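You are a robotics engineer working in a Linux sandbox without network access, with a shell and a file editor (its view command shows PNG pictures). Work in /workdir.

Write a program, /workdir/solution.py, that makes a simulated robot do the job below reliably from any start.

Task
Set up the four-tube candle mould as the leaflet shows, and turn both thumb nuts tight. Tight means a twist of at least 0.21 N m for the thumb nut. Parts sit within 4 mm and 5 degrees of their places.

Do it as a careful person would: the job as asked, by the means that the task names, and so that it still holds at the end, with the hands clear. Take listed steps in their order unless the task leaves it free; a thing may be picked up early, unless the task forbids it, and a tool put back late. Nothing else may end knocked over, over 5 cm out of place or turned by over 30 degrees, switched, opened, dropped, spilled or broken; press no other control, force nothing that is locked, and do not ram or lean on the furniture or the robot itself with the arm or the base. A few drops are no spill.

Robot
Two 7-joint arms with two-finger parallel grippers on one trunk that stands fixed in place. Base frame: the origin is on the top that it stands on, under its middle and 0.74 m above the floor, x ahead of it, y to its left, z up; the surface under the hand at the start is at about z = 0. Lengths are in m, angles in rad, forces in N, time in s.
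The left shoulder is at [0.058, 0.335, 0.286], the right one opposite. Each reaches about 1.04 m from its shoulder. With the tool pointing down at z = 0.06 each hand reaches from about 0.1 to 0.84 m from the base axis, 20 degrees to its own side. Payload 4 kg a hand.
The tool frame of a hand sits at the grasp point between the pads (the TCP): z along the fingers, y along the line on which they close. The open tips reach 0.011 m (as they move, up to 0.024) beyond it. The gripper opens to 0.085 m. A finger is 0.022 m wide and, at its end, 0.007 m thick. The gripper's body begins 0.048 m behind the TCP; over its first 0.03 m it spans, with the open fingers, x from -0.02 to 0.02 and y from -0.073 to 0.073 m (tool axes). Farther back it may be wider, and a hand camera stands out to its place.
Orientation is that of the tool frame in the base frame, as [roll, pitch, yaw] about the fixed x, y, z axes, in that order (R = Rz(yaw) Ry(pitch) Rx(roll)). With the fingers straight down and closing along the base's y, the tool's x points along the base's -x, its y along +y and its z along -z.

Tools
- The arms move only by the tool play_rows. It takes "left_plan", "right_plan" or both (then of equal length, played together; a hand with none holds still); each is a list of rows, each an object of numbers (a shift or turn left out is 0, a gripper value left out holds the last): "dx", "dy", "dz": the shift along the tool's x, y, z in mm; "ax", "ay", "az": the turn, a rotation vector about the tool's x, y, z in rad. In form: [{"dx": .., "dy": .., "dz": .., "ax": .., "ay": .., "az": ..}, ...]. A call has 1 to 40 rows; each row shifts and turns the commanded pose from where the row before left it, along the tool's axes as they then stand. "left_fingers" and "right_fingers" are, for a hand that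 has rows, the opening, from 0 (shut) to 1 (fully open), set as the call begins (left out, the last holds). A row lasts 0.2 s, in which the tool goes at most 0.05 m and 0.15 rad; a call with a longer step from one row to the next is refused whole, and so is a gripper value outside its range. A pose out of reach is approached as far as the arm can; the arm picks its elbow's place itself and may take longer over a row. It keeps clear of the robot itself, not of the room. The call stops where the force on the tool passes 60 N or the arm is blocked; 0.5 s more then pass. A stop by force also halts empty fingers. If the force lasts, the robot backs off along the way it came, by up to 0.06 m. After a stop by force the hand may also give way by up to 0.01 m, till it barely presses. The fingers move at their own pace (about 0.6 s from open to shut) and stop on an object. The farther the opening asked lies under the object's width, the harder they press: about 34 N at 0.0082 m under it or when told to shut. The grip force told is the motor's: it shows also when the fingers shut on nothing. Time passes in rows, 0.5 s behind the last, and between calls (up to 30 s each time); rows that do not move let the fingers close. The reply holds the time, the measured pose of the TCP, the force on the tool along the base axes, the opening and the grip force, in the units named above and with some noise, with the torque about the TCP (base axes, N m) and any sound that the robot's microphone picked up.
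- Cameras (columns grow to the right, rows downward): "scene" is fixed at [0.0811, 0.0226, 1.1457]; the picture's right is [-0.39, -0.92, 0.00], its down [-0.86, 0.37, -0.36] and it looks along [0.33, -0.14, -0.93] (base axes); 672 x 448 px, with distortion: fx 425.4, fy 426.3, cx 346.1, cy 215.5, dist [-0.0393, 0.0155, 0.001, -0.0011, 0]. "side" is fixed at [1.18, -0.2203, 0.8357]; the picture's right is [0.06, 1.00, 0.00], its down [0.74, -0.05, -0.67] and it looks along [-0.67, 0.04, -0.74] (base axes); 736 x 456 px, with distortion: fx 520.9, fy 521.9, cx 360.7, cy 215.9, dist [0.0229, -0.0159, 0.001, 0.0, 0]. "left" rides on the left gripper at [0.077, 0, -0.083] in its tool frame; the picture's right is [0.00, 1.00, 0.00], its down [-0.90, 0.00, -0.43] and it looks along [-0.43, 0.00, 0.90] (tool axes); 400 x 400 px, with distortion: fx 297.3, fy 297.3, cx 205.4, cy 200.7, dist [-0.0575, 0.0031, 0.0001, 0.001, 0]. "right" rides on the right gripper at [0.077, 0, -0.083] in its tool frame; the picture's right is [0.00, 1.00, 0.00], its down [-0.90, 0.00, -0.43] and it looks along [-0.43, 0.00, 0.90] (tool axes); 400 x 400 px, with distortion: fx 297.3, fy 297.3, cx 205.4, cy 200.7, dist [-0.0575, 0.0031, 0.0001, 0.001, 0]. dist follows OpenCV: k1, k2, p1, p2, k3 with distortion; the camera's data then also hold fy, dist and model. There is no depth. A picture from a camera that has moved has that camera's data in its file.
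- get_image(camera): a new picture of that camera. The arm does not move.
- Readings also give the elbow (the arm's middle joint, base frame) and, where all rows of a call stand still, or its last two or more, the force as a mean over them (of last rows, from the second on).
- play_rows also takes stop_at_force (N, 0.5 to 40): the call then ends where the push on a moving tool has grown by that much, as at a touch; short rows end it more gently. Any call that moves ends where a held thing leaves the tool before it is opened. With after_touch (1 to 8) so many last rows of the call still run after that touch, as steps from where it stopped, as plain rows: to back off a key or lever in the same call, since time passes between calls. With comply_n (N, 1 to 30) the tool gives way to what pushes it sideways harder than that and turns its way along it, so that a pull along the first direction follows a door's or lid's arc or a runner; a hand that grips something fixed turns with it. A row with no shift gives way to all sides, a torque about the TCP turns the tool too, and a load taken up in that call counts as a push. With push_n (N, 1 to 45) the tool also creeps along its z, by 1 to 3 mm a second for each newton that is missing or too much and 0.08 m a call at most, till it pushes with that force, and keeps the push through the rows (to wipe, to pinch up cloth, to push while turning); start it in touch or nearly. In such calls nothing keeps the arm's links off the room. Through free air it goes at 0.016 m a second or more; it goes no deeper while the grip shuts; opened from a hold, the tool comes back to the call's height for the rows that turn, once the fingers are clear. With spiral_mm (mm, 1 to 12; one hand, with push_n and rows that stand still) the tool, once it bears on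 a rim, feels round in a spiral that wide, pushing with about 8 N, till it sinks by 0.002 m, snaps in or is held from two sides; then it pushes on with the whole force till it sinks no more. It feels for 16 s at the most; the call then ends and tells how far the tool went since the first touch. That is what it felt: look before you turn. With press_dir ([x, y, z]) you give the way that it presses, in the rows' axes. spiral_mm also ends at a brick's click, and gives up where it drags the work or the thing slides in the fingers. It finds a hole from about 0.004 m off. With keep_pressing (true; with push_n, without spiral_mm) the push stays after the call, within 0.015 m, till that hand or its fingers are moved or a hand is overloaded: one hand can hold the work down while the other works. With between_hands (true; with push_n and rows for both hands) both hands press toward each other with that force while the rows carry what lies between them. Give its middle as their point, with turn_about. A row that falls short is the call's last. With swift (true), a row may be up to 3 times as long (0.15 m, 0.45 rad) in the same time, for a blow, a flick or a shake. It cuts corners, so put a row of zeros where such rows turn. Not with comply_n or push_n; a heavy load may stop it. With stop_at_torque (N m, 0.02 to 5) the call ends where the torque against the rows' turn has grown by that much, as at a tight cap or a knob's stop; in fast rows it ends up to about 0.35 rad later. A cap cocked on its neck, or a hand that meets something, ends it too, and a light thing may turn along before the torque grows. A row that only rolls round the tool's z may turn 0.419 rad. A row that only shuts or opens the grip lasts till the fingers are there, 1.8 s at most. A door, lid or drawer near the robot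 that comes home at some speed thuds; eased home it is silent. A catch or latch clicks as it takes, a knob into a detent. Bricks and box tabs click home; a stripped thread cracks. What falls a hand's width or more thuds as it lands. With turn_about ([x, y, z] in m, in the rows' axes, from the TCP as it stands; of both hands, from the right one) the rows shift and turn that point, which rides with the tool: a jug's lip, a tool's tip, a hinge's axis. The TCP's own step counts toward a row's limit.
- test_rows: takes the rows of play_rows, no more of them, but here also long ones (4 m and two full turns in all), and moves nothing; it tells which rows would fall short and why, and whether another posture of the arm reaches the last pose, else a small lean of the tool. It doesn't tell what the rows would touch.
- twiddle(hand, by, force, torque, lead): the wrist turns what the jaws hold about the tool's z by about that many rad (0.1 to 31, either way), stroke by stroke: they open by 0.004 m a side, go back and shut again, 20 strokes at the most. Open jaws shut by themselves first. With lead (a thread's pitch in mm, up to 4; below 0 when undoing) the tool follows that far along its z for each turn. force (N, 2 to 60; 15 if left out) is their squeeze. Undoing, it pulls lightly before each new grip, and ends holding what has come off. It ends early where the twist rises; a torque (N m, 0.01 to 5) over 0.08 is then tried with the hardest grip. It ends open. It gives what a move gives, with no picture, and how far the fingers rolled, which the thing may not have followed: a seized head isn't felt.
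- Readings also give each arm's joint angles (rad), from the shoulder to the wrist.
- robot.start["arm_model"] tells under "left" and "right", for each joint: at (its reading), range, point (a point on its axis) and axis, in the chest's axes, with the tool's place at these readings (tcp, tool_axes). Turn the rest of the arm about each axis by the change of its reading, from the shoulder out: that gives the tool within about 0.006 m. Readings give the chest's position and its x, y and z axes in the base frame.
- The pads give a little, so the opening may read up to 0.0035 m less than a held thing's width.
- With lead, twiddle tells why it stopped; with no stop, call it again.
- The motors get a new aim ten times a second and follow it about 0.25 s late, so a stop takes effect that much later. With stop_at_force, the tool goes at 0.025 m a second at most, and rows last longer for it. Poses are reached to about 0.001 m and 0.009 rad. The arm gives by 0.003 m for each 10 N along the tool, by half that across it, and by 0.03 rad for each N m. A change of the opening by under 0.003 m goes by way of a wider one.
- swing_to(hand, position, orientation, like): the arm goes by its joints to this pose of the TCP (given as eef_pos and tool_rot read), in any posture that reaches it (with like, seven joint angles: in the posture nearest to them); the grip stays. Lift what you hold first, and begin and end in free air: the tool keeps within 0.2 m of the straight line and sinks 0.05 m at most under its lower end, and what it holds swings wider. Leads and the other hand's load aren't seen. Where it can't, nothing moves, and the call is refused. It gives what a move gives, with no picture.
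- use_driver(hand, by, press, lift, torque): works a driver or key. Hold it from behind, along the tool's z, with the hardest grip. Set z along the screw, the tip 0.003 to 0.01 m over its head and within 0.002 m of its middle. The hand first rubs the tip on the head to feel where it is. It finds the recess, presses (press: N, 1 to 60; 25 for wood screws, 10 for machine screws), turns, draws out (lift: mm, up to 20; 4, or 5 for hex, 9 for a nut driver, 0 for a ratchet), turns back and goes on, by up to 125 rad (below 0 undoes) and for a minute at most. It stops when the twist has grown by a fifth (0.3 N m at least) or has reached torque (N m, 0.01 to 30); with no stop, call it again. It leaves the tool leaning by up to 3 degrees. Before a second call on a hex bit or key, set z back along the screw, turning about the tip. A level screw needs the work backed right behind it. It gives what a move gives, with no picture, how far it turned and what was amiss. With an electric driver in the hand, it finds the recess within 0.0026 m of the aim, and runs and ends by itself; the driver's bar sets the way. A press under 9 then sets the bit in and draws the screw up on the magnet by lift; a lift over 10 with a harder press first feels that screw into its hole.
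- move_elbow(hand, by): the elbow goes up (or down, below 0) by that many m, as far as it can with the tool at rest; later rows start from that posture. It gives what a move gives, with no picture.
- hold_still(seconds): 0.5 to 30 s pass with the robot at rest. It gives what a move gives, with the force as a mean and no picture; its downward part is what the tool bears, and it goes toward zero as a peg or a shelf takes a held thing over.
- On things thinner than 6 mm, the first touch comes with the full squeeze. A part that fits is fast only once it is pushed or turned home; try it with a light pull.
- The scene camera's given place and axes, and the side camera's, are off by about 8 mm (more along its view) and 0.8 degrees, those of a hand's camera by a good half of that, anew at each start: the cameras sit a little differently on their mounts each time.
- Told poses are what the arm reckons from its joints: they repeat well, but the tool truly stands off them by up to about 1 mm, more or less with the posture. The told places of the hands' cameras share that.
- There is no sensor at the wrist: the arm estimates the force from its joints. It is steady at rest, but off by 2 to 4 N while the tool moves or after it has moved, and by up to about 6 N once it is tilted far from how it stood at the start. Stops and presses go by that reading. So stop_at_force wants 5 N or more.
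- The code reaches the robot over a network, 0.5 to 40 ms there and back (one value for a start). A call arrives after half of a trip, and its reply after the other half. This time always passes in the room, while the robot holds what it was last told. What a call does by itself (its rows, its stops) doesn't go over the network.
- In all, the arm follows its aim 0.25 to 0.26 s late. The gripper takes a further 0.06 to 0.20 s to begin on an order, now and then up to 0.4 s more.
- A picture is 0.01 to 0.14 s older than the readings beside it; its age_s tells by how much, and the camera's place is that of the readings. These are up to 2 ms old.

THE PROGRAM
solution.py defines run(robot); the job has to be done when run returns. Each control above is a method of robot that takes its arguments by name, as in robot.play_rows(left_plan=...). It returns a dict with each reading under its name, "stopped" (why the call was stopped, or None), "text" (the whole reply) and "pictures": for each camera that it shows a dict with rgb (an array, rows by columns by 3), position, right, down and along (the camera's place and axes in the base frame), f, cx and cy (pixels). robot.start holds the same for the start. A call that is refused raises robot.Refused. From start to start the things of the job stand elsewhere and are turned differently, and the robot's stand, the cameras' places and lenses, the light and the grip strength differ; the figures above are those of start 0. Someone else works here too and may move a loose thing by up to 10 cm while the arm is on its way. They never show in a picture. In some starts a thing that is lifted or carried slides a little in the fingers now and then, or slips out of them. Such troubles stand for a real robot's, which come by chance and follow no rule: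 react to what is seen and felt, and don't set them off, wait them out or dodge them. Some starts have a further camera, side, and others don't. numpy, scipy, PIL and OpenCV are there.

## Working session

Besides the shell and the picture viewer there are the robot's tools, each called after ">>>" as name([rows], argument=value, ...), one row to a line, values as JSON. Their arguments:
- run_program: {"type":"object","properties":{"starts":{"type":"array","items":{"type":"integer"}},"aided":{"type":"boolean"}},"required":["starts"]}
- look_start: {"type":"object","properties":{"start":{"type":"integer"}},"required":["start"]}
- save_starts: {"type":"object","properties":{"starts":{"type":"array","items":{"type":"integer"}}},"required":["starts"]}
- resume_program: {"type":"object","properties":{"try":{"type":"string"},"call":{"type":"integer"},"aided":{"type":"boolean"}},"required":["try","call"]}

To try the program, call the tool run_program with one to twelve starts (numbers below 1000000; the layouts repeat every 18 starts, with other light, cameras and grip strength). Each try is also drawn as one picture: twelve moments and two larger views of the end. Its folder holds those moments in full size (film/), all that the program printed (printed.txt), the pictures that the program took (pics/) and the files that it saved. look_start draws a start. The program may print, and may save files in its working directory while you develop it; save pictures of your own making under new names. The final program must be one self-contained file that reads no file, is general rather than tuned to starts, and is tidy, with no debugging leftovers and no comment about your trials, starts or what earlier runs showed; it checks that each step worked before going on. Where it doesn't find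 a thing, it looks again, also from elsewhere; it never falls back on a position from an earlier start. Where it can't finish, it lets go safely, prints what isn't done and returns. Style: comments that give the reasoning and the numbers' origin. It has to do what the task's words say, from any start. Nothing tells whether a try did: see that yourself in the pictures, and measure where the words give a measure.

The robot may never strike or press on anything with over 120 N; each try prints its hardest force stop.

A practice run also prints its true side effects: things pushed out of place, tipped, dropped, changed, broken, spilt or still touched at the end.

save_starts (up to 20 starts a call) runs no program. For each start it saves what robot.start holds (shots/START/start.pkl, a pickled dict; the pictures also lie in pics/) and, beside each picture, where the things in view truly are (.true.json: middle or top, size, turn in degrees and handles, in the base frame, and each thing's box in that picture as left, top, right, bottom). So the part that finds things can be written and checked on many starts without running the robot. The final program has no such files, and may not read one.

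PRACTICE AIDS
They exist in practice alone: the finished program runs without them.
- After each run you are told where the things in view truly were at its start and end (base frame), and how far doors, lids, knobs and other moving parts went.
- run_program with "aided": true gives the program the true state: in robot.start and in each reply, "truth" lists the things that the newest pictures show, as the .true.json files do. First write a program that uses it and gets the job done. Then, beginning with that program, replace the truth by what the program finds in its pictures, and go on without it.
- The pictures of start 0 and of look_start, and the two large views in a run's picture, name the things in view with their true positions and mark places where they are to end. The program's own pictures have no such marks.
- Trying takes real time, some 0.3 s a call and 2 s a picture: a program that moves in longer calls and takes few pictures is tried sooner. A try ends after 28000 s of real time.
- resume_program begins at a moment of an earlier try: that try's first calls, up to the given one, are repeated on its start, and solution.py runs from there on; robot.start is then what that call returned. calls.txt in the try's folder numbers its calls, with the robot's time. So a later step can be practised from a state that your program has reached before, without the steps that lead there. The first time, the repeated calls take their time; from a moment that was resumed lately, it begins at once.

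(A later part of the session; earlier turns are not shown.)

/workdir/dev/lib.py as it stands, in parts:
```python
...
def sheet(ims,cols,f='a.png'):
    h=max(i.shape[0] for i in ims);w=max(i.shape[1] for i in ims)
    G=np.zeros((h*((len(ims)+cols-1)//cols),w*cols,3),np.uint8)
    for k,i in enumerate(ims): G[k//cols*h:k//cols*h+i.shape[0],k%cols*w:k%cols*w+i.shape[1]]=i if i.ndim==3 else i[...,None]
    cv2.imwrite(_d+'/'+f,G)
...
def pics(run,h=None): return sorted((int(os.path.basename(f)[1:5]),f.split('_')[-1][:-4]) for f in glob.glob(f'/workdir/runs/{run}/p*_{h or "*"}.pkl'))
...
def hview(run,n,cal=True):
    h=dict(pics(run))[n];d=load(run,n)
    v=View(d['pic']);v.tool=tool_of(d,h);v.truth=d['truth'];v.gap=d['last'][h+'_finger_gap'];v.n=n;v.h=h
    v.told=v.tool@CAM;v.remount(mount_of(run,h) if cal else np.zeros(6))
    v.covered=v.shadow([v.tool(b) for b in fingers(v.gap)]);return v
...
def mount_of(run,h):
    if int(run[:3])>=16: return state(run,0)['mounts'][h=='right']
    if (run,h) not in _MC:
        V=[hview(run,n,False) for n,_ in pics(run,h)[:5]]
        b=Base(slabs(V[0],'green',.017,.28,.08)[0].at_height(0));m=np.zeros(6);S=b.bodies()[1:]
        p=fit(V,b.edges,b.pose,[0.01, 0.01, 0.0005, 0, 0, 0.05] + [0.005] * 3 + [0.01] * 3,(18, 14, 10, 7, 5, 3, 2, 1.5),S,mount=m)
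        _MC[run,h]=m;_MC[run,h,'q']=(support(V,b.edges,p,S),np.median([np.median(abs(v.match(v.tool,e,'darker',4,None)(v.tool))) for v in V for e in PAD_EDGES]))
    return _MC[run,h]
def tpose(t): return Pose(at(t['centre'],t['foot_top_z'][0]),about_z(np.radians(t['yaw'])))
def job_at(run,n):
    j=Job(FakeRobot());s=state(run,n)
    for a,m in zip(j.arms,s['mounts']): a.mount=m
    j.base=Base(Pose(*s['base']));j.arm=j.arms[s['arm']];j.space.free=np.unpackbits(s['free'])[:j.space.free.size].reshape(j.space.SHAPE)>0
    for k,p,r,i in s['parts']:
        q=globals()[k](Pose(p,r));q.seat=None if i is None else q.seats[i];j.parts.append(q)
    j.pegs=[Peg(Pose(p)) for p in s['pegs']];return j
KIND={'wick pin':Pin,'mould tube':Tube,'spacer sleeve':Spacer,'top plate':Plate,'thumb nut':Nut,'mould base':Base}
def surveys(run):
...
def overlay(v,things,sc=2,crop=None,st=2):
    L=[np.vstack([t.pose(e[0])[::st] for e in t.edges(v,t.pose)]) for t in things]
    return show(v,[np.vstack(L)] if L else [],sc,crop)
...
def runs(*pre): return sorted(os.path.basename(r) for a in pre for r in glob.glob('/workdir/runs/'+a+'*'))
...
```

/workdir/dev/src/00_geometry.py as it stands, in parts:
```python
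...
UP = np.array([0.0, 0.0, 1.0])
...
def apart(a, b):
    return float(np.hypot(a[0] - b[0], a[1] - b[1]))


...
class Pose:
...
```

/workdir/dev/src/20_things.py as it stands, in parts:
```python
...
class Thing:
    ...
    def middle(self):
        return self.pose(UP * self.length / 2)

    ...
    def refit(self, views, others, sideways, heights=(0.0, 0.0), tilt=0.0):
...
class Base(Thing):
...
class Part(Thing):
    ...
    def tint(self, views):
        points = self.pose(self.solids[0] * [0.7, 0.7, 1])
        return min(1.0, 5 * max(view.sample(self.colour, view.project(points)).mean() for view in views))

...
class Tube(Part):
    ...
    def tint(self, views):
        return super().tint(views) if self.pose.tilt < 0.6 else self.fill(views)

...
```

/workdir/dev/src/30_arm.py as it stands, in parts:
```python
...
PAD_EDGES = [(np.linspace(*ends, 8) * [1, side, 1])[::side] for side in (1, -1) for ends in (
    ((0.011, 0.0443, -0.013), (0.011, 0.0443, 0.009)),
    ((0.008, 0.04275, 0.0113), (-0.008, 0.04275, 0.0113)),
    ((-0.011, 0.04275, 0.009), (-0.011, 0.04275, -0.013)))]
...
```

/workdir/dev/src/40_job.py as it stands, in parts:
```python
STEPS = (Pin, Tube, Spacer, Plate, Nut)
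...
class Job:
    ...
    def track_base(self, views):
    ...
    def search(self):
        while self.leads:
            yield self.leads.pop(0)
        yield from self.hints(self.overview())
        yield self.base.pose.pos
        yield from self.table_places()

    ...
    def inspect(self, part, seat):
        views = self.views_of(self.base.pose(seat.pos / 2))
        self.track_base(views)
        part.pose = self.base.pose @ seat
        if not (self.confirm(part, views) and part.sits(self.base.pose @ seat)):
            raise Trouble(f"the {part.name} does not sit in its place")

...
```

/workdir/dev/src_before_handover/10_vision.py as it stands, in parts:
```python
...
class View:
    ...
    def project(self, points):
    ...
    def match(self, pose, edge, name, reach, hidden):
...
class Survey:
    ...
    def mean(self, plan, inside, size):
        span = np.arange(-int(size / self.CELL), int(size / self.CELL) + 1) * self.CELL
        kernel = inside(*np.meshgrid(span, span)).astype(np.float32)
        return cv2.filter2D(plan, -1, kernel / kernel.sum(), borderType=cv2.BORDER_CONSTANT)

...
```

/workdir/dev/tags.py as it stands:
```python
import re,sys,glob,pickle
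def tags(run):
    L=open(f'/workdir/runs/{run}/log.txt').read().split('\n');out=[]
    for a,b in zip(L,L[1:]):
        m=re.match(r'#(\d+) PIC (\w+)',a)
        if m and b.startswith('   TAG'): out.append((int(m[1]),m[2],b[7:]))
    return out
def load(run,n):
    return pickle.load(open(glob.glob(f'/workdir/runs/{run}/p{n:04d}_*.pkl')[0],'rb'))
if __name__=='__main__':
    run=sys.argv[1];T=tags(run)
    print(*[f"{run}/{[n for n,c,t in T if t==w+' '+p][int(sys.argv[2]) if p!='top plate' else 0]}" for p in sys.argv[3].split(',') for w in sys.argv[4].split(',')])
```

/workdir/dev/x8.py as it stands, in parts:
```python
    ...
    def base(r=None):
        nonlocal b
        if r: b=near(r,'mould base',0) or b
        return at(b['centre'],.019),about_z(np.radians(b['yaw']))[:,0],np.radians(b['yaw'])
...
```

```bash
cd /workdir/dev && grep -h -B1 "TROUBLE inspect" ../runs/022*/log.txt | grep FIT | cut -c16-140; cat > t45.py <<'EOF'
# replay all inspections
from lib import *
from multiprocessing import Pool
import re
def cases(run):
    out=[];cur=None
    for l in open(f'../runs/{run}/log.txt'):
        if l.startswith('>> inspect'): cur=[]
        elif cur is not None and ' PIC ' in l: cur.append(int(l.split()[0][1:]))
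        elif cur and 'FIT confirm' in l:
            m=re.match(r'\s*FIT \w+ (.*?) q (\S+) at \[(.*?)\]',l);out.append((run,cur,m[1],np.array(m[3].split(),float)/1e3));cur=None
    return out
def one(a):
    run,N,name,p=a;K=next(k for k in STEPS if k.name==name);j=job_at(run,N[0]);V=[hview(run,n) for n in N];j.views_of=lambda p:V
    seat=min(K.seats,key=lambda s:apart(j.base.pose(s.pos),p));j.parts=[q for q in j.parts if q.seat and q.seat is not seat];q=K(Pose(p))
    try: j.inspect(q,seat);ok=1
    except Trouble: ok=0
    t=min((t for t in V[0].truth if KIND.get(t['name']) is K),key=lambda t:apart(t['centre'],p));r=40 if K is not Plate else 150
    return name,f'{run[9:]}/{N[0]}',ok,q.score,(q.middle()-t['centre'])*1e3,np.hstack([overlay(v,[q],200/(2*r+1),(v.project(q.pose(UP*q.length*.8*(K is not Pin))),r),3)[:199,:199] for v in V]),q.tint(V)
if __name__=='__main__':
    R=Pool(2).map(one,[c for r in runs(*sys.argv[2:]) for c in cases(r) if sys.argv[1] in c[2]])
    for k in STEPS:
        G=[r for r in R if r[0]==k.name]
        if G: print(k.name,len(G),'q',np.percentile([r[3] for r in G],[0,5,20,50]),'tint',np.percentile([r[6] for r in G],[0,5,20]),'z',np.percentile([r[4][2] for r in G],[0,50,100]),'bad',[(r[1],round(float(r[3]),2)) for r in G if not r[2]])
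    sheet([r[5] for r in sorted(R,key=lambda r:r[2:4])[:6]],2)
EOF
export OMP_NUM_THREADS=1; python3 t45.py "" 022
```

```text
top plate q 0.95 at [435.1 -10.3 141.1] d [-0.3  0.1  5.1] tilt 0.0 err [-0.9  0.7  2.1] ttilt 2.0 dyaw -0.05
tube q 0.76 at [407.2 -38.4  23.1] d [-0.9 -1.   0.1] tilt 0.0 err [ 1.2 -0.4  0.1] ttilt 0.0
tube q 0.57 at [462.   14.2  23.5] d [-0.5 -0.8  0.5] tilt 0.0 err [ 1.  -0.8  0.5] ttilt 0.0
top plate q 0.94 at [450.8  -0.  140.2] d [1.  0.9 4.2] tilt 0.0 err [ 1.8 -0.   1.2] ttilt 2.0 dyaw 0.30
wick pin 48 q [0.77 0.82 0.84 0.86] tint [1. 1. 1.] z [-3.35  0.36  3.76] bad []
tube 47 q [0.42 0.45 0.6  0.76] tint [0.55 0.59 0.74] z [-1.04  0.16  1.25] bad [('308/244', 0.43), ('308/279', 0.44), ('308/626', 0.42)]
spacer sleeve 22 q [0.69 0.77 0.78 0.8 ] tint [0.91 0.92 0.96] z [-1.31 -0.36  1.03] bad []
top plate 13 q [0.91 0.92 0.94 0.95] tint [1. 1. 1.] z [0.92 1.67 2.21] bad [('303/354', 0.95), ('308/1341', 0.93)]
thumb nut 122 q [0.64 0.73 0.8  0.87] tint [1. 1. 1.] z [-1.25  1.17  3.98] bad []
```

View /workdir/dev/a.png

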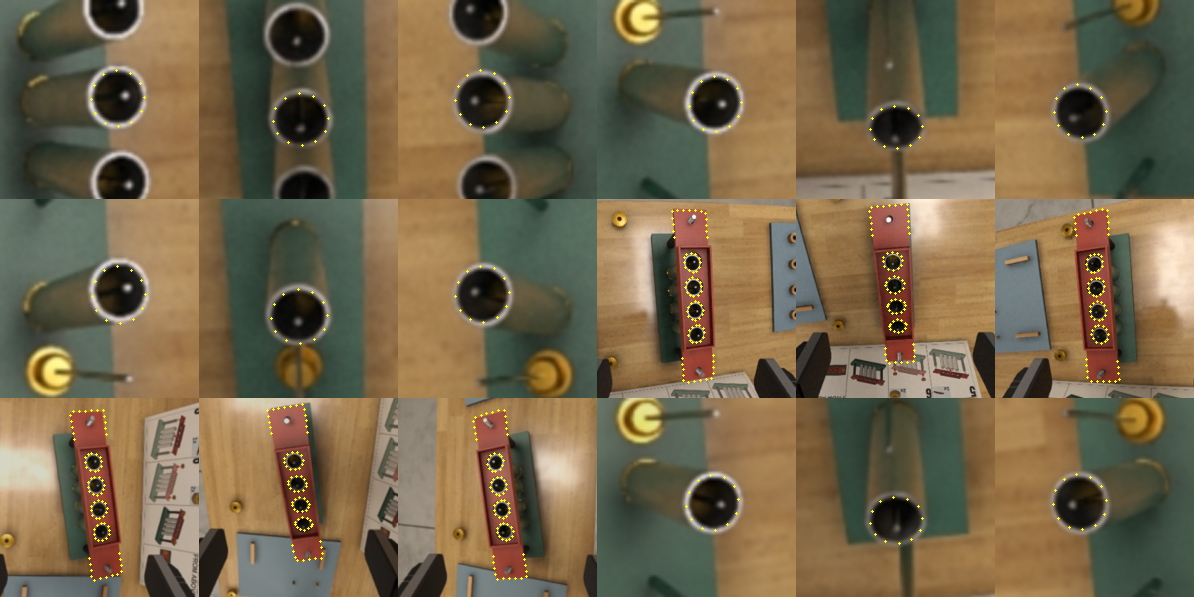

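```bash
cd /workdir/dev && cat > t46.py <<'EOF'
# insertions: heights of the stops
from lib import *
import re
for run in runs(*sys.argv[2:]):
    o=[];cur=None
    for l in open(f'../runs/{run}/log.txt'):
        if l.startswith('>> insert') and sys.argv[1] in l: cur=[];o.append(cur)
        elif l.startswith(('>> inspect','!!')): cur=None
        elif cur is not None and 'stop_at_force' in l and 'stopped' in l: cur.append(round(float(re.search(r' p \[(.*?)\]',l)[1].split()[2])))
    print(run[9:],*[','.join(map(str,c)) for c in o],sep=' | ')
EOF
python3 t46.py plate 022; for k in pin tube spacer nut; do echo $k $(python3 t46.py $k 022 | tr '|' '\n' | grep , | cut -c1-40); done; ./sg 022_start308 820 836 150 | grep -e FIT -e "sf:" | sed 's/FIT //; s/mould base//; s/top plate//' ; ./sg 022_start308 699 712 150 | grep -e FIT -e "sf:" | sed 's/FIT //; s/mould base//; s/spacer sleeve//'
```

```text
300 | 153
301 | 152
302 | 153
303 | 155,152 | 153
304 | 152
305 | 152
306 | 156,153
307 | 152
308 | 178,178,178,178,178,178,178,178,178,178,178,178,178,177,177,177,177,177 | 178,178,178,178,155,156,156,156,156,156,155,155,155,155,155,155,155,155 | 166,158,158,158,158,158,158,158,158,158,157,158,158,157,158,158,158,158 | 168,154 | 180,181,180,180,153
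309
310 | 155,155,155,158,151
311 | 152
pin 149,139 149,140 148,138 150,140 147,137 147,137 147,137 148,138 149,139 147,137 149,139 149,138 149,138 149,139 147,137 148,138 148,138 147,137 147,138 147,137 149,139 150,140 173,163 148,138 147,137 146,136 149,140 153,143 150,140 149,139 149,139 148,138 149,139 149,139 147,146,136 145,136 151,141 151,141 151,141 152,142 148,138 147,137 147,137 148,138 148,138 149,140 149,139 150,140
tube 246,247,246,247,246,246,246,246,247,246 248,248,248,248,248,248,248,248,248,248 249,248,248,248,248,248,248,248,248,248
spacer 156,136 266,266,266,244,241,233,238,243,250,249
nut 190,177 191,192,178 190,175 191,190,191,176 191,191,191,191,176 191,176 188,187,187,175
 refit_held  q 0.76 at [297.1 189.9 203.5] d [-0. -0. 1.4] tilt 0.2 err [-0.9 -1.2 -0.5] ttilt 0.0 dyaw 0.44
 refit_held  q 0.54 at [297. 189.4 202.1] d [-0.1 -0.4 0.] tilt 0.2 err [-1. -1.6 -1.9] ttilt 0.0 dyaw 0.51
 refit_held  q 0.68 at [449.7 0. 204.6] d [0. -0. 1.2] tilt 0.1 err [-0.3 -2. -0.4] ttilt 0.0 dyaw 0.19
 refit_held  q 0.56 at [449.6 -0.1 203.4] d [-0.1 -0.1 0.] tilt 0.1 err [-0.4 -2.1 -1.6] ttilt 0.0 dyaw 0.34
#825 [1230] r {sf: 7, n: 6} p [450.4 0.6 189.1] g 51.7 31.1
 refit_held  q 0.64 at [450.3 0.1 174.5] d [-0. -0. 1.] tilt 0.2 err [-0.7 -1.9 -0.5] ttilt 0.0 dyaw -0.02
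 refit_held  q 0.58 at [449.6 -0.4 173.5] d [-0.7 -0.5 0.] tilt 0.2 err [-1.4 -2.4 -1.5] ttilt 0.0 dyaw 0.14
#828 [1232] r {sf: 12, n: 10} p [451. 1.2 178.1] g 51.7 30.2 STOP
 refit_held  q 0.57 at [450. -0. 171.1] d [-0. -0. 0.4] tilt 0.1 err [-1. -2. -0.9] ttilt 0.0 dyaw -0.86
 refit_held  q 0.57 at [450.1 -0.4 170.7] d [0.1 -0.4 0.] tilt 0.1 err [-0.9 -2.4 -1.3] ttilt 0.0 dyaw -1.18
#832 [1235] r {sf: 12, n: 10} p [451.2 1.2 177.9] g 51.7 30.2 STOP
#835 [1238] r {sf: 12, n: 10} p [450.9 2.6 178.] g 51.7 30.9 STOP
 track_base  q 0.95 at [449.4 1.1 -0.] d [0.6 -0.4 -0.] tilt 0.0 err [2.4 -1.9 -0.] ttilt 0.0 dyaw -0.34
 refit_held  q 0.97 at [363.7 -80.1 194.3] d [-0. 0. -0.] tilt 0.3 err [-2.6 -4.1 -3.2] ttilt 2.0
 refit_held  q 0.97 at [363.4 -80.1 194.3] d [-0.3 0. -0.] tilt 0.1 err [-2.6 -4. -3.2] ttilt 2.0
#702 [1078] r {sf: 7, n: 5} p [369.2 -74.3 276.4] g 18.7 30.9
 track_base  q 0.95 at [449.1 1.6 -0.] d [-0.3 0.5 -0.] tilt 0.0 err [2.1 -1.4 -0.] ttilt 0.0 dyaw -0.30
 refit_held  q 0.98 at [364.2 -80. 171.2] d [-0. 0. -0.] tilt 0.1 err [-2.7 -3.9 -2.3] ttilt 2.0
 refit_held  q 0.98 at [364.2 -80. 171.2] d [-0.1 0. 0.] tilt 0.2 err [-2.7 -3.8 -2.3] ttilt 2.0
#705 [1080] r {sf: 7, n: 35} p [369.5 -74.1 266.1] g 18.7 30.8 STOP
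 track_base  q 0.95 at [448.9 1.4 0.] d [-0.1 -0.2 0.] tilt 0.0 err [1.9 -1.6 0.] ttilt 0.0 dyaw -0.31
 refit_held  q 0.96 at [364.1 -80. 169.4] d [-0. 0. 0.] tilt 0.1 err [-1.8 -3.9 -3.1] ttilt 3.0
 refit_held  q 0.97 at [363.4 -80.7 169.4] d [-0.7 -0.8 0.] tilt 0.9 err [-2. -4.1 -3.1] ttilt 3.0
#709 [1083] r {sf: 7, n: 34} p [368.3 -75.2 265.7] g 18.7 31.2 STOP
#712 [1085] r {sf: 7, n: 34} p [368.7 -73. 265.6] g 18.7 30.5 STOP
```

```bash
cd /workdir/dev && cat > t47.py <<'EOF'
from lib import *
import re
for s in sys.argv[1:]:
    run=runs(s)[0]
    for h in ('left','right'):
        V=[hview(run,n) for n,_ in pics(run,h)[:5]];t=next(t for t in V[0].truth if t['name']=='mould base');o=[]
        for v in V:
            b=Base(tpose(t));b.refit([v],[],.004);o.append('%4.1f %4.1f'%tuple((b.pose.pos-t['centre'])[:2]*1e3))
        print(run[9:],h[0],np.round(mount_of(run,h)*1e3,1),' | '.join(o),'pads',np.round([np.median(np.concatenate([v.match(v.tool,e,'darker',4,None)(v.tool) for v in V])) for e in PAD_EDGES],1))
EOF
python3 t47.py 022_start308 022_start306 022_start305 022_start300 022_start310
cat > t48.py <<'EOF'
# base error by kind of look
from lib import *
import re
for run in runs(*sys.argv[1:]):
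    G={};h=z=None;n=0
    for l in open(f'../runs/{run}/log.txt'):
        m=re.match(r'#\d+ \[\d+\] \w+ (\w) .*? p \[(.*?)\]',l)
        if m: h,z=m[1],float(m[2].split()[2])
        if l.startswith('>> '): ctx=l.split()[1]
        if 'install top plate' in l: break
        m=re.search(r'FIT track_base.*err \[(.*?)\]',l)
        if m: G.setdefault((h,'far' if ctx!='insert' else 'near' if z<200 else 'mid'),[]).append(np.array(m[1].split(),float)[:2])
    print(run[9:],*['%s %s %s±%.1f'%(*k,np.round(np.mean(g,0),1),np.std(g,0).max()) for k,g in sorted(G.items()) if k[0]=='r'])
EOF
python3 t48.py 022
```

```text
308 l [  1.7   0.3  -2.9 -14.4  13.6  -0.7]  0.2 -0.4 | -0.5 -0.8 |  0.5 -0.6 |  0.9 -1.1 |  0.2 -0.4 pads [ 1.3 -0.7 -1.4 -0.9  1.3  1. ]
308 r [ -6.   -0.7   3.4 -11.5  -6.9   2.8]  2.2 -1.1 |  0.4 -1.6 |  2.5 -0.7 |  2.5 -0.9 |  2.5 -0.6 pads [-0.4  0.6  0.2  0.4 -0.5 -0.4]
306 l [ 2.1  3.  -3.8 -2.7 -3.5  7.7]  0.4  0.7 |  1.5  0.2 |  0.2  1.0 |  0.2  1.0 |  0.1  0.4 pads [-0.7  1.9  0.7  1.7 -0.9 -1.3]
306 r [-3.4 -3.9  4.7 -5.6 -1.2  0.3]  2.1 -0.4 |  1.7 -0.4 |  2.2 -0.4 |  1.7 -0.4 |  2.3 -0.3 pads [ 0.4 -0.1 -0.6 -0.2 -0.1  0.1]
305 l [ 2.3  2.   6.5  3.6  3.7 -8.5]  1.9 -0.3 |  1.5 -0.7 |  0.9  0.1 |  0.7  0.7 |  1.8 -0.2 pads [-0.7  1.3  0.9  2.  -1.  -1.7]
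305 r [-4.7 -1.6 -4.4 -2.9 10.2 -2.8]  0.2  1.0 | -0.2  1.3 | -0.0  0.7 |  0.1  0.5 |  0.4  0.9 pads [-1.1  0.8  0.9  0.6 -0.7 -0.8]
300 l [-2.   2.5 -0.8  2.1 14.5  4.5] -0.9 -1.6 |  1.4  0.3 | -1.7 -0.5 | -2.1  0.2 | -0.6 -1.0 pads [-2.4  2.9  2.4  2.6 -2.5 -2.5]
300 r [ 0.1 -1.1  2.9 -0.3  4.6 -5.9]  0.7  1.2 | -1.1  1.4 |  0.1  0.2 | -0.1 -0.9 |  0.6  0.6 pads [-0.9  0.4  0.6 -0.7  0.1  0.3]
310 l [-1.9  2.   0.9  5.6  6.4 -2.5]  2.3 -1.3 |  2.0  0.9 |  2.3 -1.8 | -0.4 -1.1 |  2.3 -1.4 pads [-2.5  0.3  1.9 -1.4 -0.1  0.8]
310 r [ -1.7  -2.5 -10.8  -2.1  -5.2   8.3]  1.5  1.2 |  0.5  0.9 |  0.9  1.1 |  1.9 -0.2 |  0.6  1.4 pads [-0.6 -0.   0.4 -0.7  0.   0.5]
300 r far [-0.8  0.1]±0.2 r mid [-0.9  0.2]±0.4 r near [-0.6  0.2]±0.2
301 r far [-0.1 -0.4]±0.2 r mid [ 0.1 -0.2]±0.3 r near [-0.  -0.1]±0.2
302 r far [-0.9  0.6]±0.1 r mid [-0.9  0.5]±0.2 r near [-0.6  0.4]±0.2
303 r far [ 0.3 -0.8]±0.3 r mid [ 0.5 -0.8]±0.4 r near [ 0.8 -1.1]±0.2
304 r far [-0.3 -1. ]±0.2 r mid [-0.2 -1.1]±0.4 r near [-0.1 -1.1]±0.2
305 r far [-0.1  0.7]±0.2 r mid [-0.1  0.7]±0.3 r near [-0.1  0.8]±0.1
306 r far [ 2.1 -0.6]±0.1 r mid [ 1.9 -0.4]±0.4 r near [ 1.7 -0. ]±0.3
307 r far [-0.  -0.7]±0.1 r mid [ 0.1 -0.7]±0.2 r near [ 0.2 -0.7]±0.2
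308 r far [ 2.  -1.2]±0.5 r mid [ 1.6 -1.2]±0.4 r near [ 0.8 -0.9]±0.4
309 r far [ 0.3 -0.6]±0.3 r mid [ 0.4 -0.4]±0.2 r near [ 0.3 -0.5]±0.1
310 r far [0.9 0.4]±0.3 r mid [0.3 0.2]±0.5 r near [0.6 0.2]±0.3
311 r far [-0.5 -0.1]±0.2 r mid [-0.3 -0.1]±0.2 r near [-0.4 -0. ]±0.2
```

```bash
cd /workdir/dev; ls; wc -l src/*; cat build; cat src/00_geometry.py src/10_vision.py
```

```text
a.png
b.png
build
cal11.pkl
cal4.pkl
cases.pkl
cr.py
devlog.py
devlog2.py
e1.py
e2.py
ev.py
fl
grid.py
hook_drop.py
hook_gather.py
kin.py
leaf.png
lg
lib.py
lib0.py
m0.png
m1.png
m2.png
m6.npy
mont.py
old_motion.py
old_vision.py
pg.py
rep.py
sg
src
src_before_handover
st.py
strips.pkl
t1.py
t10.py
t11.py
t12.py
t13.py
t14.py
t15.py
t16.py
t17.py
t18.py
t19.py
t2.py
t20.py
t21.py
t22.py
t23.py
t24.py
t25.py
t25b.py
t25c.py
t26.py
t27.py
t28.py
t29.py
t3.py
t30.py
t31.py
t32.py
t33.py
t34.py
t35.py
t36.py
t37.py
t38.py
t39.py
t4.py
t40.py
t41.py
t42.py
t43.py
t44.py
t45.py
t46.py
t47.py
t48.py
t5.py
t6.py
t7.py
t8.py
t9.py
tab.py
tags.py
tubes.pkl
tw
vis0.py
x1.py
x2.py
x3.py
x4.py
x5.py
x6.py
x7.py
x8.py
xc.py
  114 src/00_geometry.py
  269 src/10_vision.py
  312 src/20_things.py
  259 src/30_arm.py
  505 src/40_job.py
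 1459 total
#!/bin/bash
# build [extra files]: development build with logging
cd /workdir/dev; cat src/*.py devlog2.py "$@" devlog.py > ../solution.py; python3 -c "import ast;ast.parse(open('/workdir/solution.py').read())"
from contextlib import suppress
from itertools import chain, product

import cv2
import numpy as np
from scipy.spatial.transform import Rotation

UP = np.array([0.0, 0.0, 1.0])


def turn(rotvec):
    return cv2.Rodrigues(np.asarray(rotvec, float))[0]


def turn_of(matrix):
    return Rotation.from_matrix(matrix).as_rotvec()


def about_z(angle):
    return turn(UP * angle)


def heading(vector):
    return float(np.arctan2(vector[1], vector[0]))


def wrap(angle, period=2 * np.pi):
    return (angle + period / 2) % period - period / 2


def norm(vector):
    return float(np.linalg.norm(vector))


def unit(vector):
    return vector / (np.linalg.norm(vector, axis=-1, keepdims=True) + 1e-12)


def at(xy, z):
    return np.array([xy[0], xy[1], z], float)


def apart(a, b):
    return float(np.hypot(a[0] - b[0], a[1] - b[1]))


def onto(a, b):
    axis = np.cross(a, b)
    return turn(unit(axis) * np.arctan2(norm(axis), a @ b))


def attitude(azimuth, lean=0.0):
    return about_z(azimuth) @ turn([0, -lean, 0]) @ np.diag([1.0, -1.0, -1.0])


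class Trouble(Exception):
    pass


class Refusal(Trouble):
    pass


class Pose:
    def __init__(self, pos, rot=np.eye(3)):
        self.pos, self.rot = np.array(pos, float), rot

    def __call__(self, points):
        return np.asarray(points) @ self.rot.T + self.pos

    def __matmul__(self, other):
        return Pose(self(other.pos), self.rot @ other.rot)

    def inverse(self):
        return Pose(-self.pos @ self.rot, self.rot.T)

    def shifted(self, by):
        return Pose(self.pos + by, self.rot)

    def at_height(self, z):
        return Pose(at(self.pos, z), self.rot)

    def nudged(self, by, pivot=0.0):
        rot = turn(by[3:6]) @ self.rot
        return Pose(self.pos + by[:3] + (self.axis - rot[:, 2]) * pivot, rot)

    @property
    def axis(self):
        return self.rot[:, 2]

    @property
    def tilt(self):
        return float(np.arccos(np.clip(self.rot[2, 2], -1, 1)))

    @property
    def yaw(self):
        return heading(self.rot[:, 0])


def circle(radius, z, x=0.0, n=36):
    angle = np.arange(n) * 2 * np.pi / n
    return np.stack([x + radius * np.cos(angle), radius * np.sin(angle), np.full(n, z)], 1)


def ticks(low, high, step):
    return np.linspace(low, high, int(np.ceil((high - low) / step)) + 1)


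def drum(radius, low, high, x=0.0):
    return np.vstack([circle(radius, z, x) for z in ticks(low, high, 0.01)])


def box(xs, ys, zs, step=1.0):
    return np.stack(np.meshgrid(*[ticks(*ends, step) for ends in (xs, ys, zs)]), -1).reshape(-1, 3)


GAMMA = 1.5
BLEED = 0.5
WOOD = np.array([172, 135, 87], np.float32)


def balanced(rgb):
    rgb = cv2.GaussianBlur(np.asarray(rgb, np.float32), (0, 0), 0.6) + 6
    pixels = rgb[::3, ::3].reshape(-1, 3)
    red, green, blue = np.log(pixels / WOOD).T
    wood = pixels[(abs(red - green) < 0.14) & (abs(blue - green) < 0.15) & (abs(green) < 0.6)]
    return rgb * WOOD / np.median(wood, 0) if len(wood) > 0.03 * len(pixels) else rgb


class View:
    def __init__(self, picture):
        self.lens = np.array([[picture["f"], 0, picture["cx"]],
                              [0, picture.get("fy", picture["f"]), picture["cy"]], [0, 0, 1.0]])
        self.dist = np.array(picture.get("dist", np.zeros(5)), float)
        axes = np.array([picture["right"], picture["down"], picture["along"]]).T
        self.told = self.camera = Pose(picture["position"], Rotation.from_matrix(axes).as_matrix())
        self.tool = None
        self.rgb = balanced(picture["rgb"])
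        self.covered = np.zeros(self.rgb.shape[:2], np.uint8)
        red, green, blue = np.moveaxis(self.rgb, 2, 0)
        r, b = np.log(red / green), np.log(blue / green)
        colours = {
            "green": np.minimum(-r - 0.55 * b, 0.1 - r) / 0.2 - 0.3,
            "red": (r + 0.55 * b) / 0.4 - 0.1,
            "blue": np.minimum(b + 0.14, 0.04 - r) / 0.12,
            "brass": np.min([-b - 1.6 * r, -2 * b - 0.5, 4 * r], 0) / 0.24 - 0.35,
            "wood": np.min([r - 0.08, 0.5 - r, -0.2 - b, 0.75 + b], 0) / 0.1,
            "grey": np.min([r + 0.06, 0.24 - r, 0.32 + b, (green - 85) / 400], 0) / 0.07,
            "black": (100 - self.rgb.max(2)) / 35,
        }
        self.maps = {name: np.clip(share, 0, 1) for name, share in colours.items()}
        light = (self.rgb / 135) ** GAMMA * (135 / GAMMA)
        red, green, blue = np.moveaxis(light, 2, 0)
        redder = (red - 1.27 ** GAMMA * green) / 40
        broad = cv2.medianBlur(self.rgb.clip(0, 255).astype(np.uint8), 9)
        self.maps["thinner"] = np.linalg.norm(self.rgb - broad, axis=2) / 20
        self.maps.update(greener=(0.8 ** GAMMA * green - red) / 40, redder=redder, unred=-redder,
                         unyellow=(1.2 * blue - green) / 40, brassier=-b - 1.6 * r,
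                         greyer=-4 * np.clip(np.hypot(r - 0.04, b + 0.04), 0.06, 0.3), hue=4 * np.dstack([r, b]),
                         faint=0.02 + green / 1000, lighter=green / 50, darker=-green / 50, any=light / 80)

    def remount(self, mount):
        self.camera = self.told @ Pose(mount[:3], turn(mount[3:]))

    def project(self, points):
        local = (np.asarray(points) - self.camera.pos) @ self.camera.rot
        depth = np.maximum(local[..., 2], 1e-3)
        x, y = local[..., 0] / depth, local[..., 1] / depth
        k1, k2, p1, p2, k3 = self.dist
        rr = np.minimum(x * x + y * y, 1.5)
        gain = 1 + rr * (k1 + rr * (k2 + rr * k3)) + 2 * np.clip(p1 * y + p2 * x, -0.01, 0.01)
        return np.stack([x * gain + p2 * rr, y * gain + p1 * rr], -1) * np.diag(self.lens)[:2] + self.lens[:2, 2]

    def on_level(self, pixels, z):
        flat = cv2.undistortPoints(np.asarray(pixels, float).reshape(-1, 1, 2), self.lens, self.dist)[:, 0]
        rays = unit(np.column_stack([flat, np.ones(len(flat))]) @ self.camera.rot.T)
        return self.camera.pos + rays * (z - self.camera.pos[2]) / np.minimum(rays[:, 2:], -0.05)

    def sample(self, name, pixels):
        image, grid = self.maps[name], np.asarray(pixels, np.float32)
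        values = cv2.remap(image, grid.reshape(len(grid), -1, 2), None, cv2.INTER_LINEAR,
                           borderMode=cv2.BORDER_REPLICATE)
        return values.reshape(grid.shape[:-1] + image.shape[2:])

    def shadow(self, solids):
        mask = np.zeros_like(self.covered)
        for solid in solids:
            hull = cv2.convexHull(np.clip(self.project(solid), -8000, 8000).round().astype(np.int32))
            cv2.fillConvexPoly(mask, hull, 1)
        return cv2.dilate(mask, np.ones((5, 5), np.uint8))

    def shows(self, pixels, hidden=0):
        height, width = self.covered.shape
        u, v = np.moveaxis(np.asarray(pixels).round().astype(int), -1, 0)
        inside = (u > 2) & (u < width - 3) & (v > 2) & (v < height - 3)
        return inside & ((self.covered | hidden)[v.clip(0, height - 1), u.clip(0, width - 1)] == 0)

    def outline(self, pose, solid):
        pixels = self.project(pose(solid)).astype(np.float32)
        hull = cv2.convexHull(pixels, clockwise=True, returnPoints=False)[:, 0]
        hull = np.append(hull, hull[0])
        way = np.append(0, np.cumsum(np.linalg.norm(np.diff(pixels[hull], axis=0), axis=1)))
        marks = np.linspace(0, way[-1], int(np.clip(way[-1] / 3, 24, 200)), endpoint=False)
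        return np.stack([np.interp(marks, way, coordinate) for coordinate in solid[hull].T], 1)

    def match(self, pose, edge, name, reach, hidden):
        pixels = self.project(pose(edge))
        along = unit(np.gradient(pixels, axis=0))
        outward = np.stack([-along[:, 1], along[:, 0]], 1)
        steps = np.arange(-reach - 1.5, reach + 1.6, 0.25)
        profile = self.sample(name, pixels[:, None] + outward[:, None] * steps[:, None])
        fall, steps = profile[:, :-8] - profile[:, 8:], steps[4:-4]
        if fall.ndim == 3:
            fall = np.linalg.norm(fall, axis=2)
        rows, best = np.arange(len(edge)), fall[:, 2:-2].argmax(1) + 2
        before, peak, after = fall[rows, best - 2], fall[rows, best], fall[rows, best + 2]
        vertex = 0.25 * (before - after) / np.minimum(before + after - 2 * peak, -1e-6)
        offset = steps[best] + np.clip(vertex, -0.5, 0.5)
        good = (hidden is None or self.shows(pixels, hidden)) & (peak > self.sample("faint", pixels))
        found = (pixels + outward * offset[:, None])[good]
        return lambda pose: ((self.project(pose(edge[good])) - found) * outward[good]).sum(1)

    def agreement(self, points, name, shifts, hidden):
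        along = unit(np.gradient(self.project(points), axis=0))
        outward = along[:, ::-1] * [-1, 1]
        pixels = self.project(points + shifts[:, None])
        across, beside = [self.sample(name, pixels - way) - self.sample(name, pixels + way) for way in (outward, along)]
        if across.ndim == 3:
            across, beside = np.linalg.norm(across, axis=2), np.linalg.norm(beside, axis=2)
        score = (across * abs(across) - beside ** 2) / (across ** 2 + beside ** 2 + self.sample("faint", pixels) ** 2)
        shown = self.shows(pixels, hidden)
        return np.array([(np.maximum(score, -0.3) * shown).sum(1), shown.sum(1)])

    def patches(self, name, z):
        mask = ((self.maps[name] > 0.5) & (self.covered == 0)).astype(np.uint8)
        mask = cv2.morphologyEx(mask, cv2.MORPH_CLOSE, np.ones((3, 3), np.uint8))
        for contour in cv2.findContours(mask, cv2.RETR_EXTERNAL, cv2.CHAIN_APPROX_NONE)[0]:
            if len(contour) >= 10:
                flat = self.on_level(contour, z)[:, :2].astype(np.float32)
                middle, (length, width), angle = cv2.minAreaRect(flat)
                if length < width:
                    length, width, angle = width, length, angle + 90
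                yield length, width, cv2.contourArea(flat), Pose(at(middle, z), about_z(np.radians(angle)))


def solve(residuals, x, slack, scale):
    for _ in range(2):
        now = residuals(x)
        jacobian = np.stack([(residuals(x + step) - now) * 1e3 for step in np.diag(slack) * 1e-3], 1)
        change = np.zeros(len(x))
        for _ in range(5):
            weight = 1 / (scale ** 2 + (now + jacobian @ change) ** 2 / 4)
            normal = jacobian.T @ (jacobian * weight[:, None]) + np.eye(len(x))
            change = -np.linalg.solve(normal, jacobian.T @ (weight * now) + x / slack)
        x = x + change * slack
    return x


def fit(views, edges, pose, slack, reaches, solids, pivot=0.0, shift=0.0, mount=None):
    slack = np.maximum([*slack, BLEED if mount is None else 0.1], 1e-7)
    x = np.zeros(len(slack))
    x[:3] = shift
    masks = [view.shadow(solids) for view in views]

    def residuals(x):
        if mount is not None:
            mount[:] = x[6:12]
            for view in views:
                view.remount(mount)
        moved = pose.nudged(x, pivot)
        return np.concatenate([misses(moved) for misses in matches] + [misses(tool) for tool, misses in pads]) + x[-1]

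    for reach in reaches:
        now = pose.nudged(x, pivot)
        matches = [view.match(now, edge, name, reach, hidden)
                   for view, hidden in zip(views, masks) for edge, name in edges(view, now)]
        pads = [(view.tool, view.match(view.tool, edge, "darker", 2 * reach - 1.5, None))
                for view in views for edge in PAD_EDGES if mount is not None]
        x = solve(residuals, x, slack, max(0.3, reach / 5))
        residuals(x)
    return pose.nudged(x, pivot)


def support(views, edges, pose, solids, shifts=np.zeros((1, 3))):
    sums = {}
    for view in views:
        hidden = view.shadow(solids)
        for edge, name in edges(view, pose):
            agreement = view.agreement(pose(edge), name, shifts, hidden)
            for key in (None, view, name):
                sums[key] = sums.get(key, 0) + agreement
    total, count = sums.pop(None)
    whole = np.maximum(total, 0) / np.maximum(count, 8)
    scores = np.array([(np.maximum(total, 0) + 6 * whole) / (count + 6) for total, count in sums.values()])
    return np.sqrt(scores.min(0) * scores.mean(0))


class Survey:
    CELL, HALF = 0.0015, 0.27

    def __init__(self, views, middle):
        self.views, self.middle = views, middle
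        span = np.arange(-self.HALF, self.HALF, self.CELL)
        self.grid = np.stack(np.meshgrid(span, span, [0.0]), -1)[:, :, 0] + at(middle, 0)
        self.pixels = {}

    def covers(self, point):
        return apart(point, self.middle) < self.HALF and all(view.shows(view.project(point)) for view in self.views)

    def plans(self, name, z):
        if z not in self.pixels:
            self.pixels[z] = [view.project(self.grid + UP * z) for view in self.views]
        return np.array([view.sample(name, pixels) * view.shows(pixels)
                         for view, pixels in zip(self.views, self.pixels[z])])

    def mean(self, plan, inside, size):
        span = np.arange(-int(size / self.CELL), int(size / self.CELL) + 1) * self.CELL
        kernel = inside(*np.meshgrid(span, span)).astype(np.float32)
        return cv2.filter2D(plan, -1, kernel / kernel.sum(), borderType=cv2.BORDER_CONSTANT)

    def ring(self, plan, inner, outer):
        return self.mean(plan, lambda x, y: (np.hypot(x, y) >= inner) & (np.hypot(x, y) <= outer), outer)

    def peaks(self, score, least, spacing, most=8):
        score = score.astype(np.float32)
        for _ in range(most):
            _, best, _, (column, row) = cv2.minMaxLoc(score)
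            if best < least:
                return
            cv2.circle(score, (column, row), int(spacing / self.CELL), -np.inf, -1)
            yield row, column

    def spots(self, score, least, spacing=0.022):
        return [self.grid[cell] for cell in self.peaks(score, least, spacing)]

    def middle_of(self, name, point, radius):
        normal, right = np.eye(3) * 1e-4, point * 1e-4
        for view in self.views:
            patch = box((-radius, radius), (-radius, radius), (0, 0), self.CELL) + point
            share = view.sample(name, view.project(patch)) + 1e-3
            ray = unit(share @ patch / share.sum() - view.camera.pos)
            across = (np.eye(3) - np.outer(ray, ray)) * share.mean() ** 2
            normal, right = normal + across, right + across @ view.camera.pos
        return np.linalg.solve(normal, right)

    def bars(self, name, radius, length):
        for z in (0.02, 0.04):
            plans = np.array([view.sample(name, view.project(self.grid + UP * z)) for view in self.views])
            plan, angles, scores = plans.mean(0), np.arange(24) * np.pi / 24, []
            for c, s in zip(np.cos(angles), np.sin(angles)):
                left, bar, right = [self.mean(plan, lambda x, y: (abs(c * x + s * y) < length / 2)
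                                              & (abs(c * y - s * x - side * radius) < 0.007), 0.075) for side in (-2, 0, 2)]
                beyond = self.mean(plan, lambda x, y: (abs(abs(c * x + s * y) - length / 2 - 0.008) < 0.006)
                                   & (abs(c * y - s * x) < 0.007), 0.075)
                scores.append(bar - 0.75 * np.maximum(left, right) - 0.25 * beyond)
            for cell in self.peaks(np.max(scores, 0), 0.15, 0.04, 5):
                axis = about_z(angles[np.argmax([score[cell] for score in scores])])[:, 0]
                yield Pose(at(self.grid[cell], z - 0.004) - axis * length / 2, onto(UP, axis))

    def clearings(self, radius):
        for name, z in (("wood", 0.0), ("blue", BOARD)):
            bare = (cv2.blur(self.plans(name, z).max(0), (3, 3)) > 0.5).astype(np.uint8)
            room = cv2.distanceTransform(np.pad(bare, 1), cv2.DIST_L2, 3)[1:-1, 1:-1] * self.CELL
            yield from (at(spot, z) for spot in self.spots(room, radius, 0.08)[:5])


class Space:
    CELL, CORNER, SHAPE = 0.02, np.array([-0.3, -1.1, 0.01]), (75, 110, 15)

    def __init__(self):
        self.cells = np.moveaxis(np.indices(self.SHAPE), 0, -1) * self.CELL + self.CORNER
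        self.free = np.zeros(self.SHAPE, bool)

    def carve(self, view):
        ground = np.max([view.maps[name] for name in ("wood", "blue", "green", "red", "brass")], 0) > 0.5
        size = int(0.07 * view.lens[0, 0] / view.camera.pos[2]) | 1
        other = cv2.medianBlur((~ground).astype(np.uint8), size)
        self.free |= view.shows(view.project(self.cells), other)

    def doubt(self, points):
        low = points[points[:, 2] < self.CELL * self.SHAPE[2]]
        cells = np.clip(((low - self.CORNER) / self.CELL).round().astype(int), 0, np.array(self.SHAPE) - 1)
        return (~self.free[tuple(cells.T)]).sum() / len(points)
```

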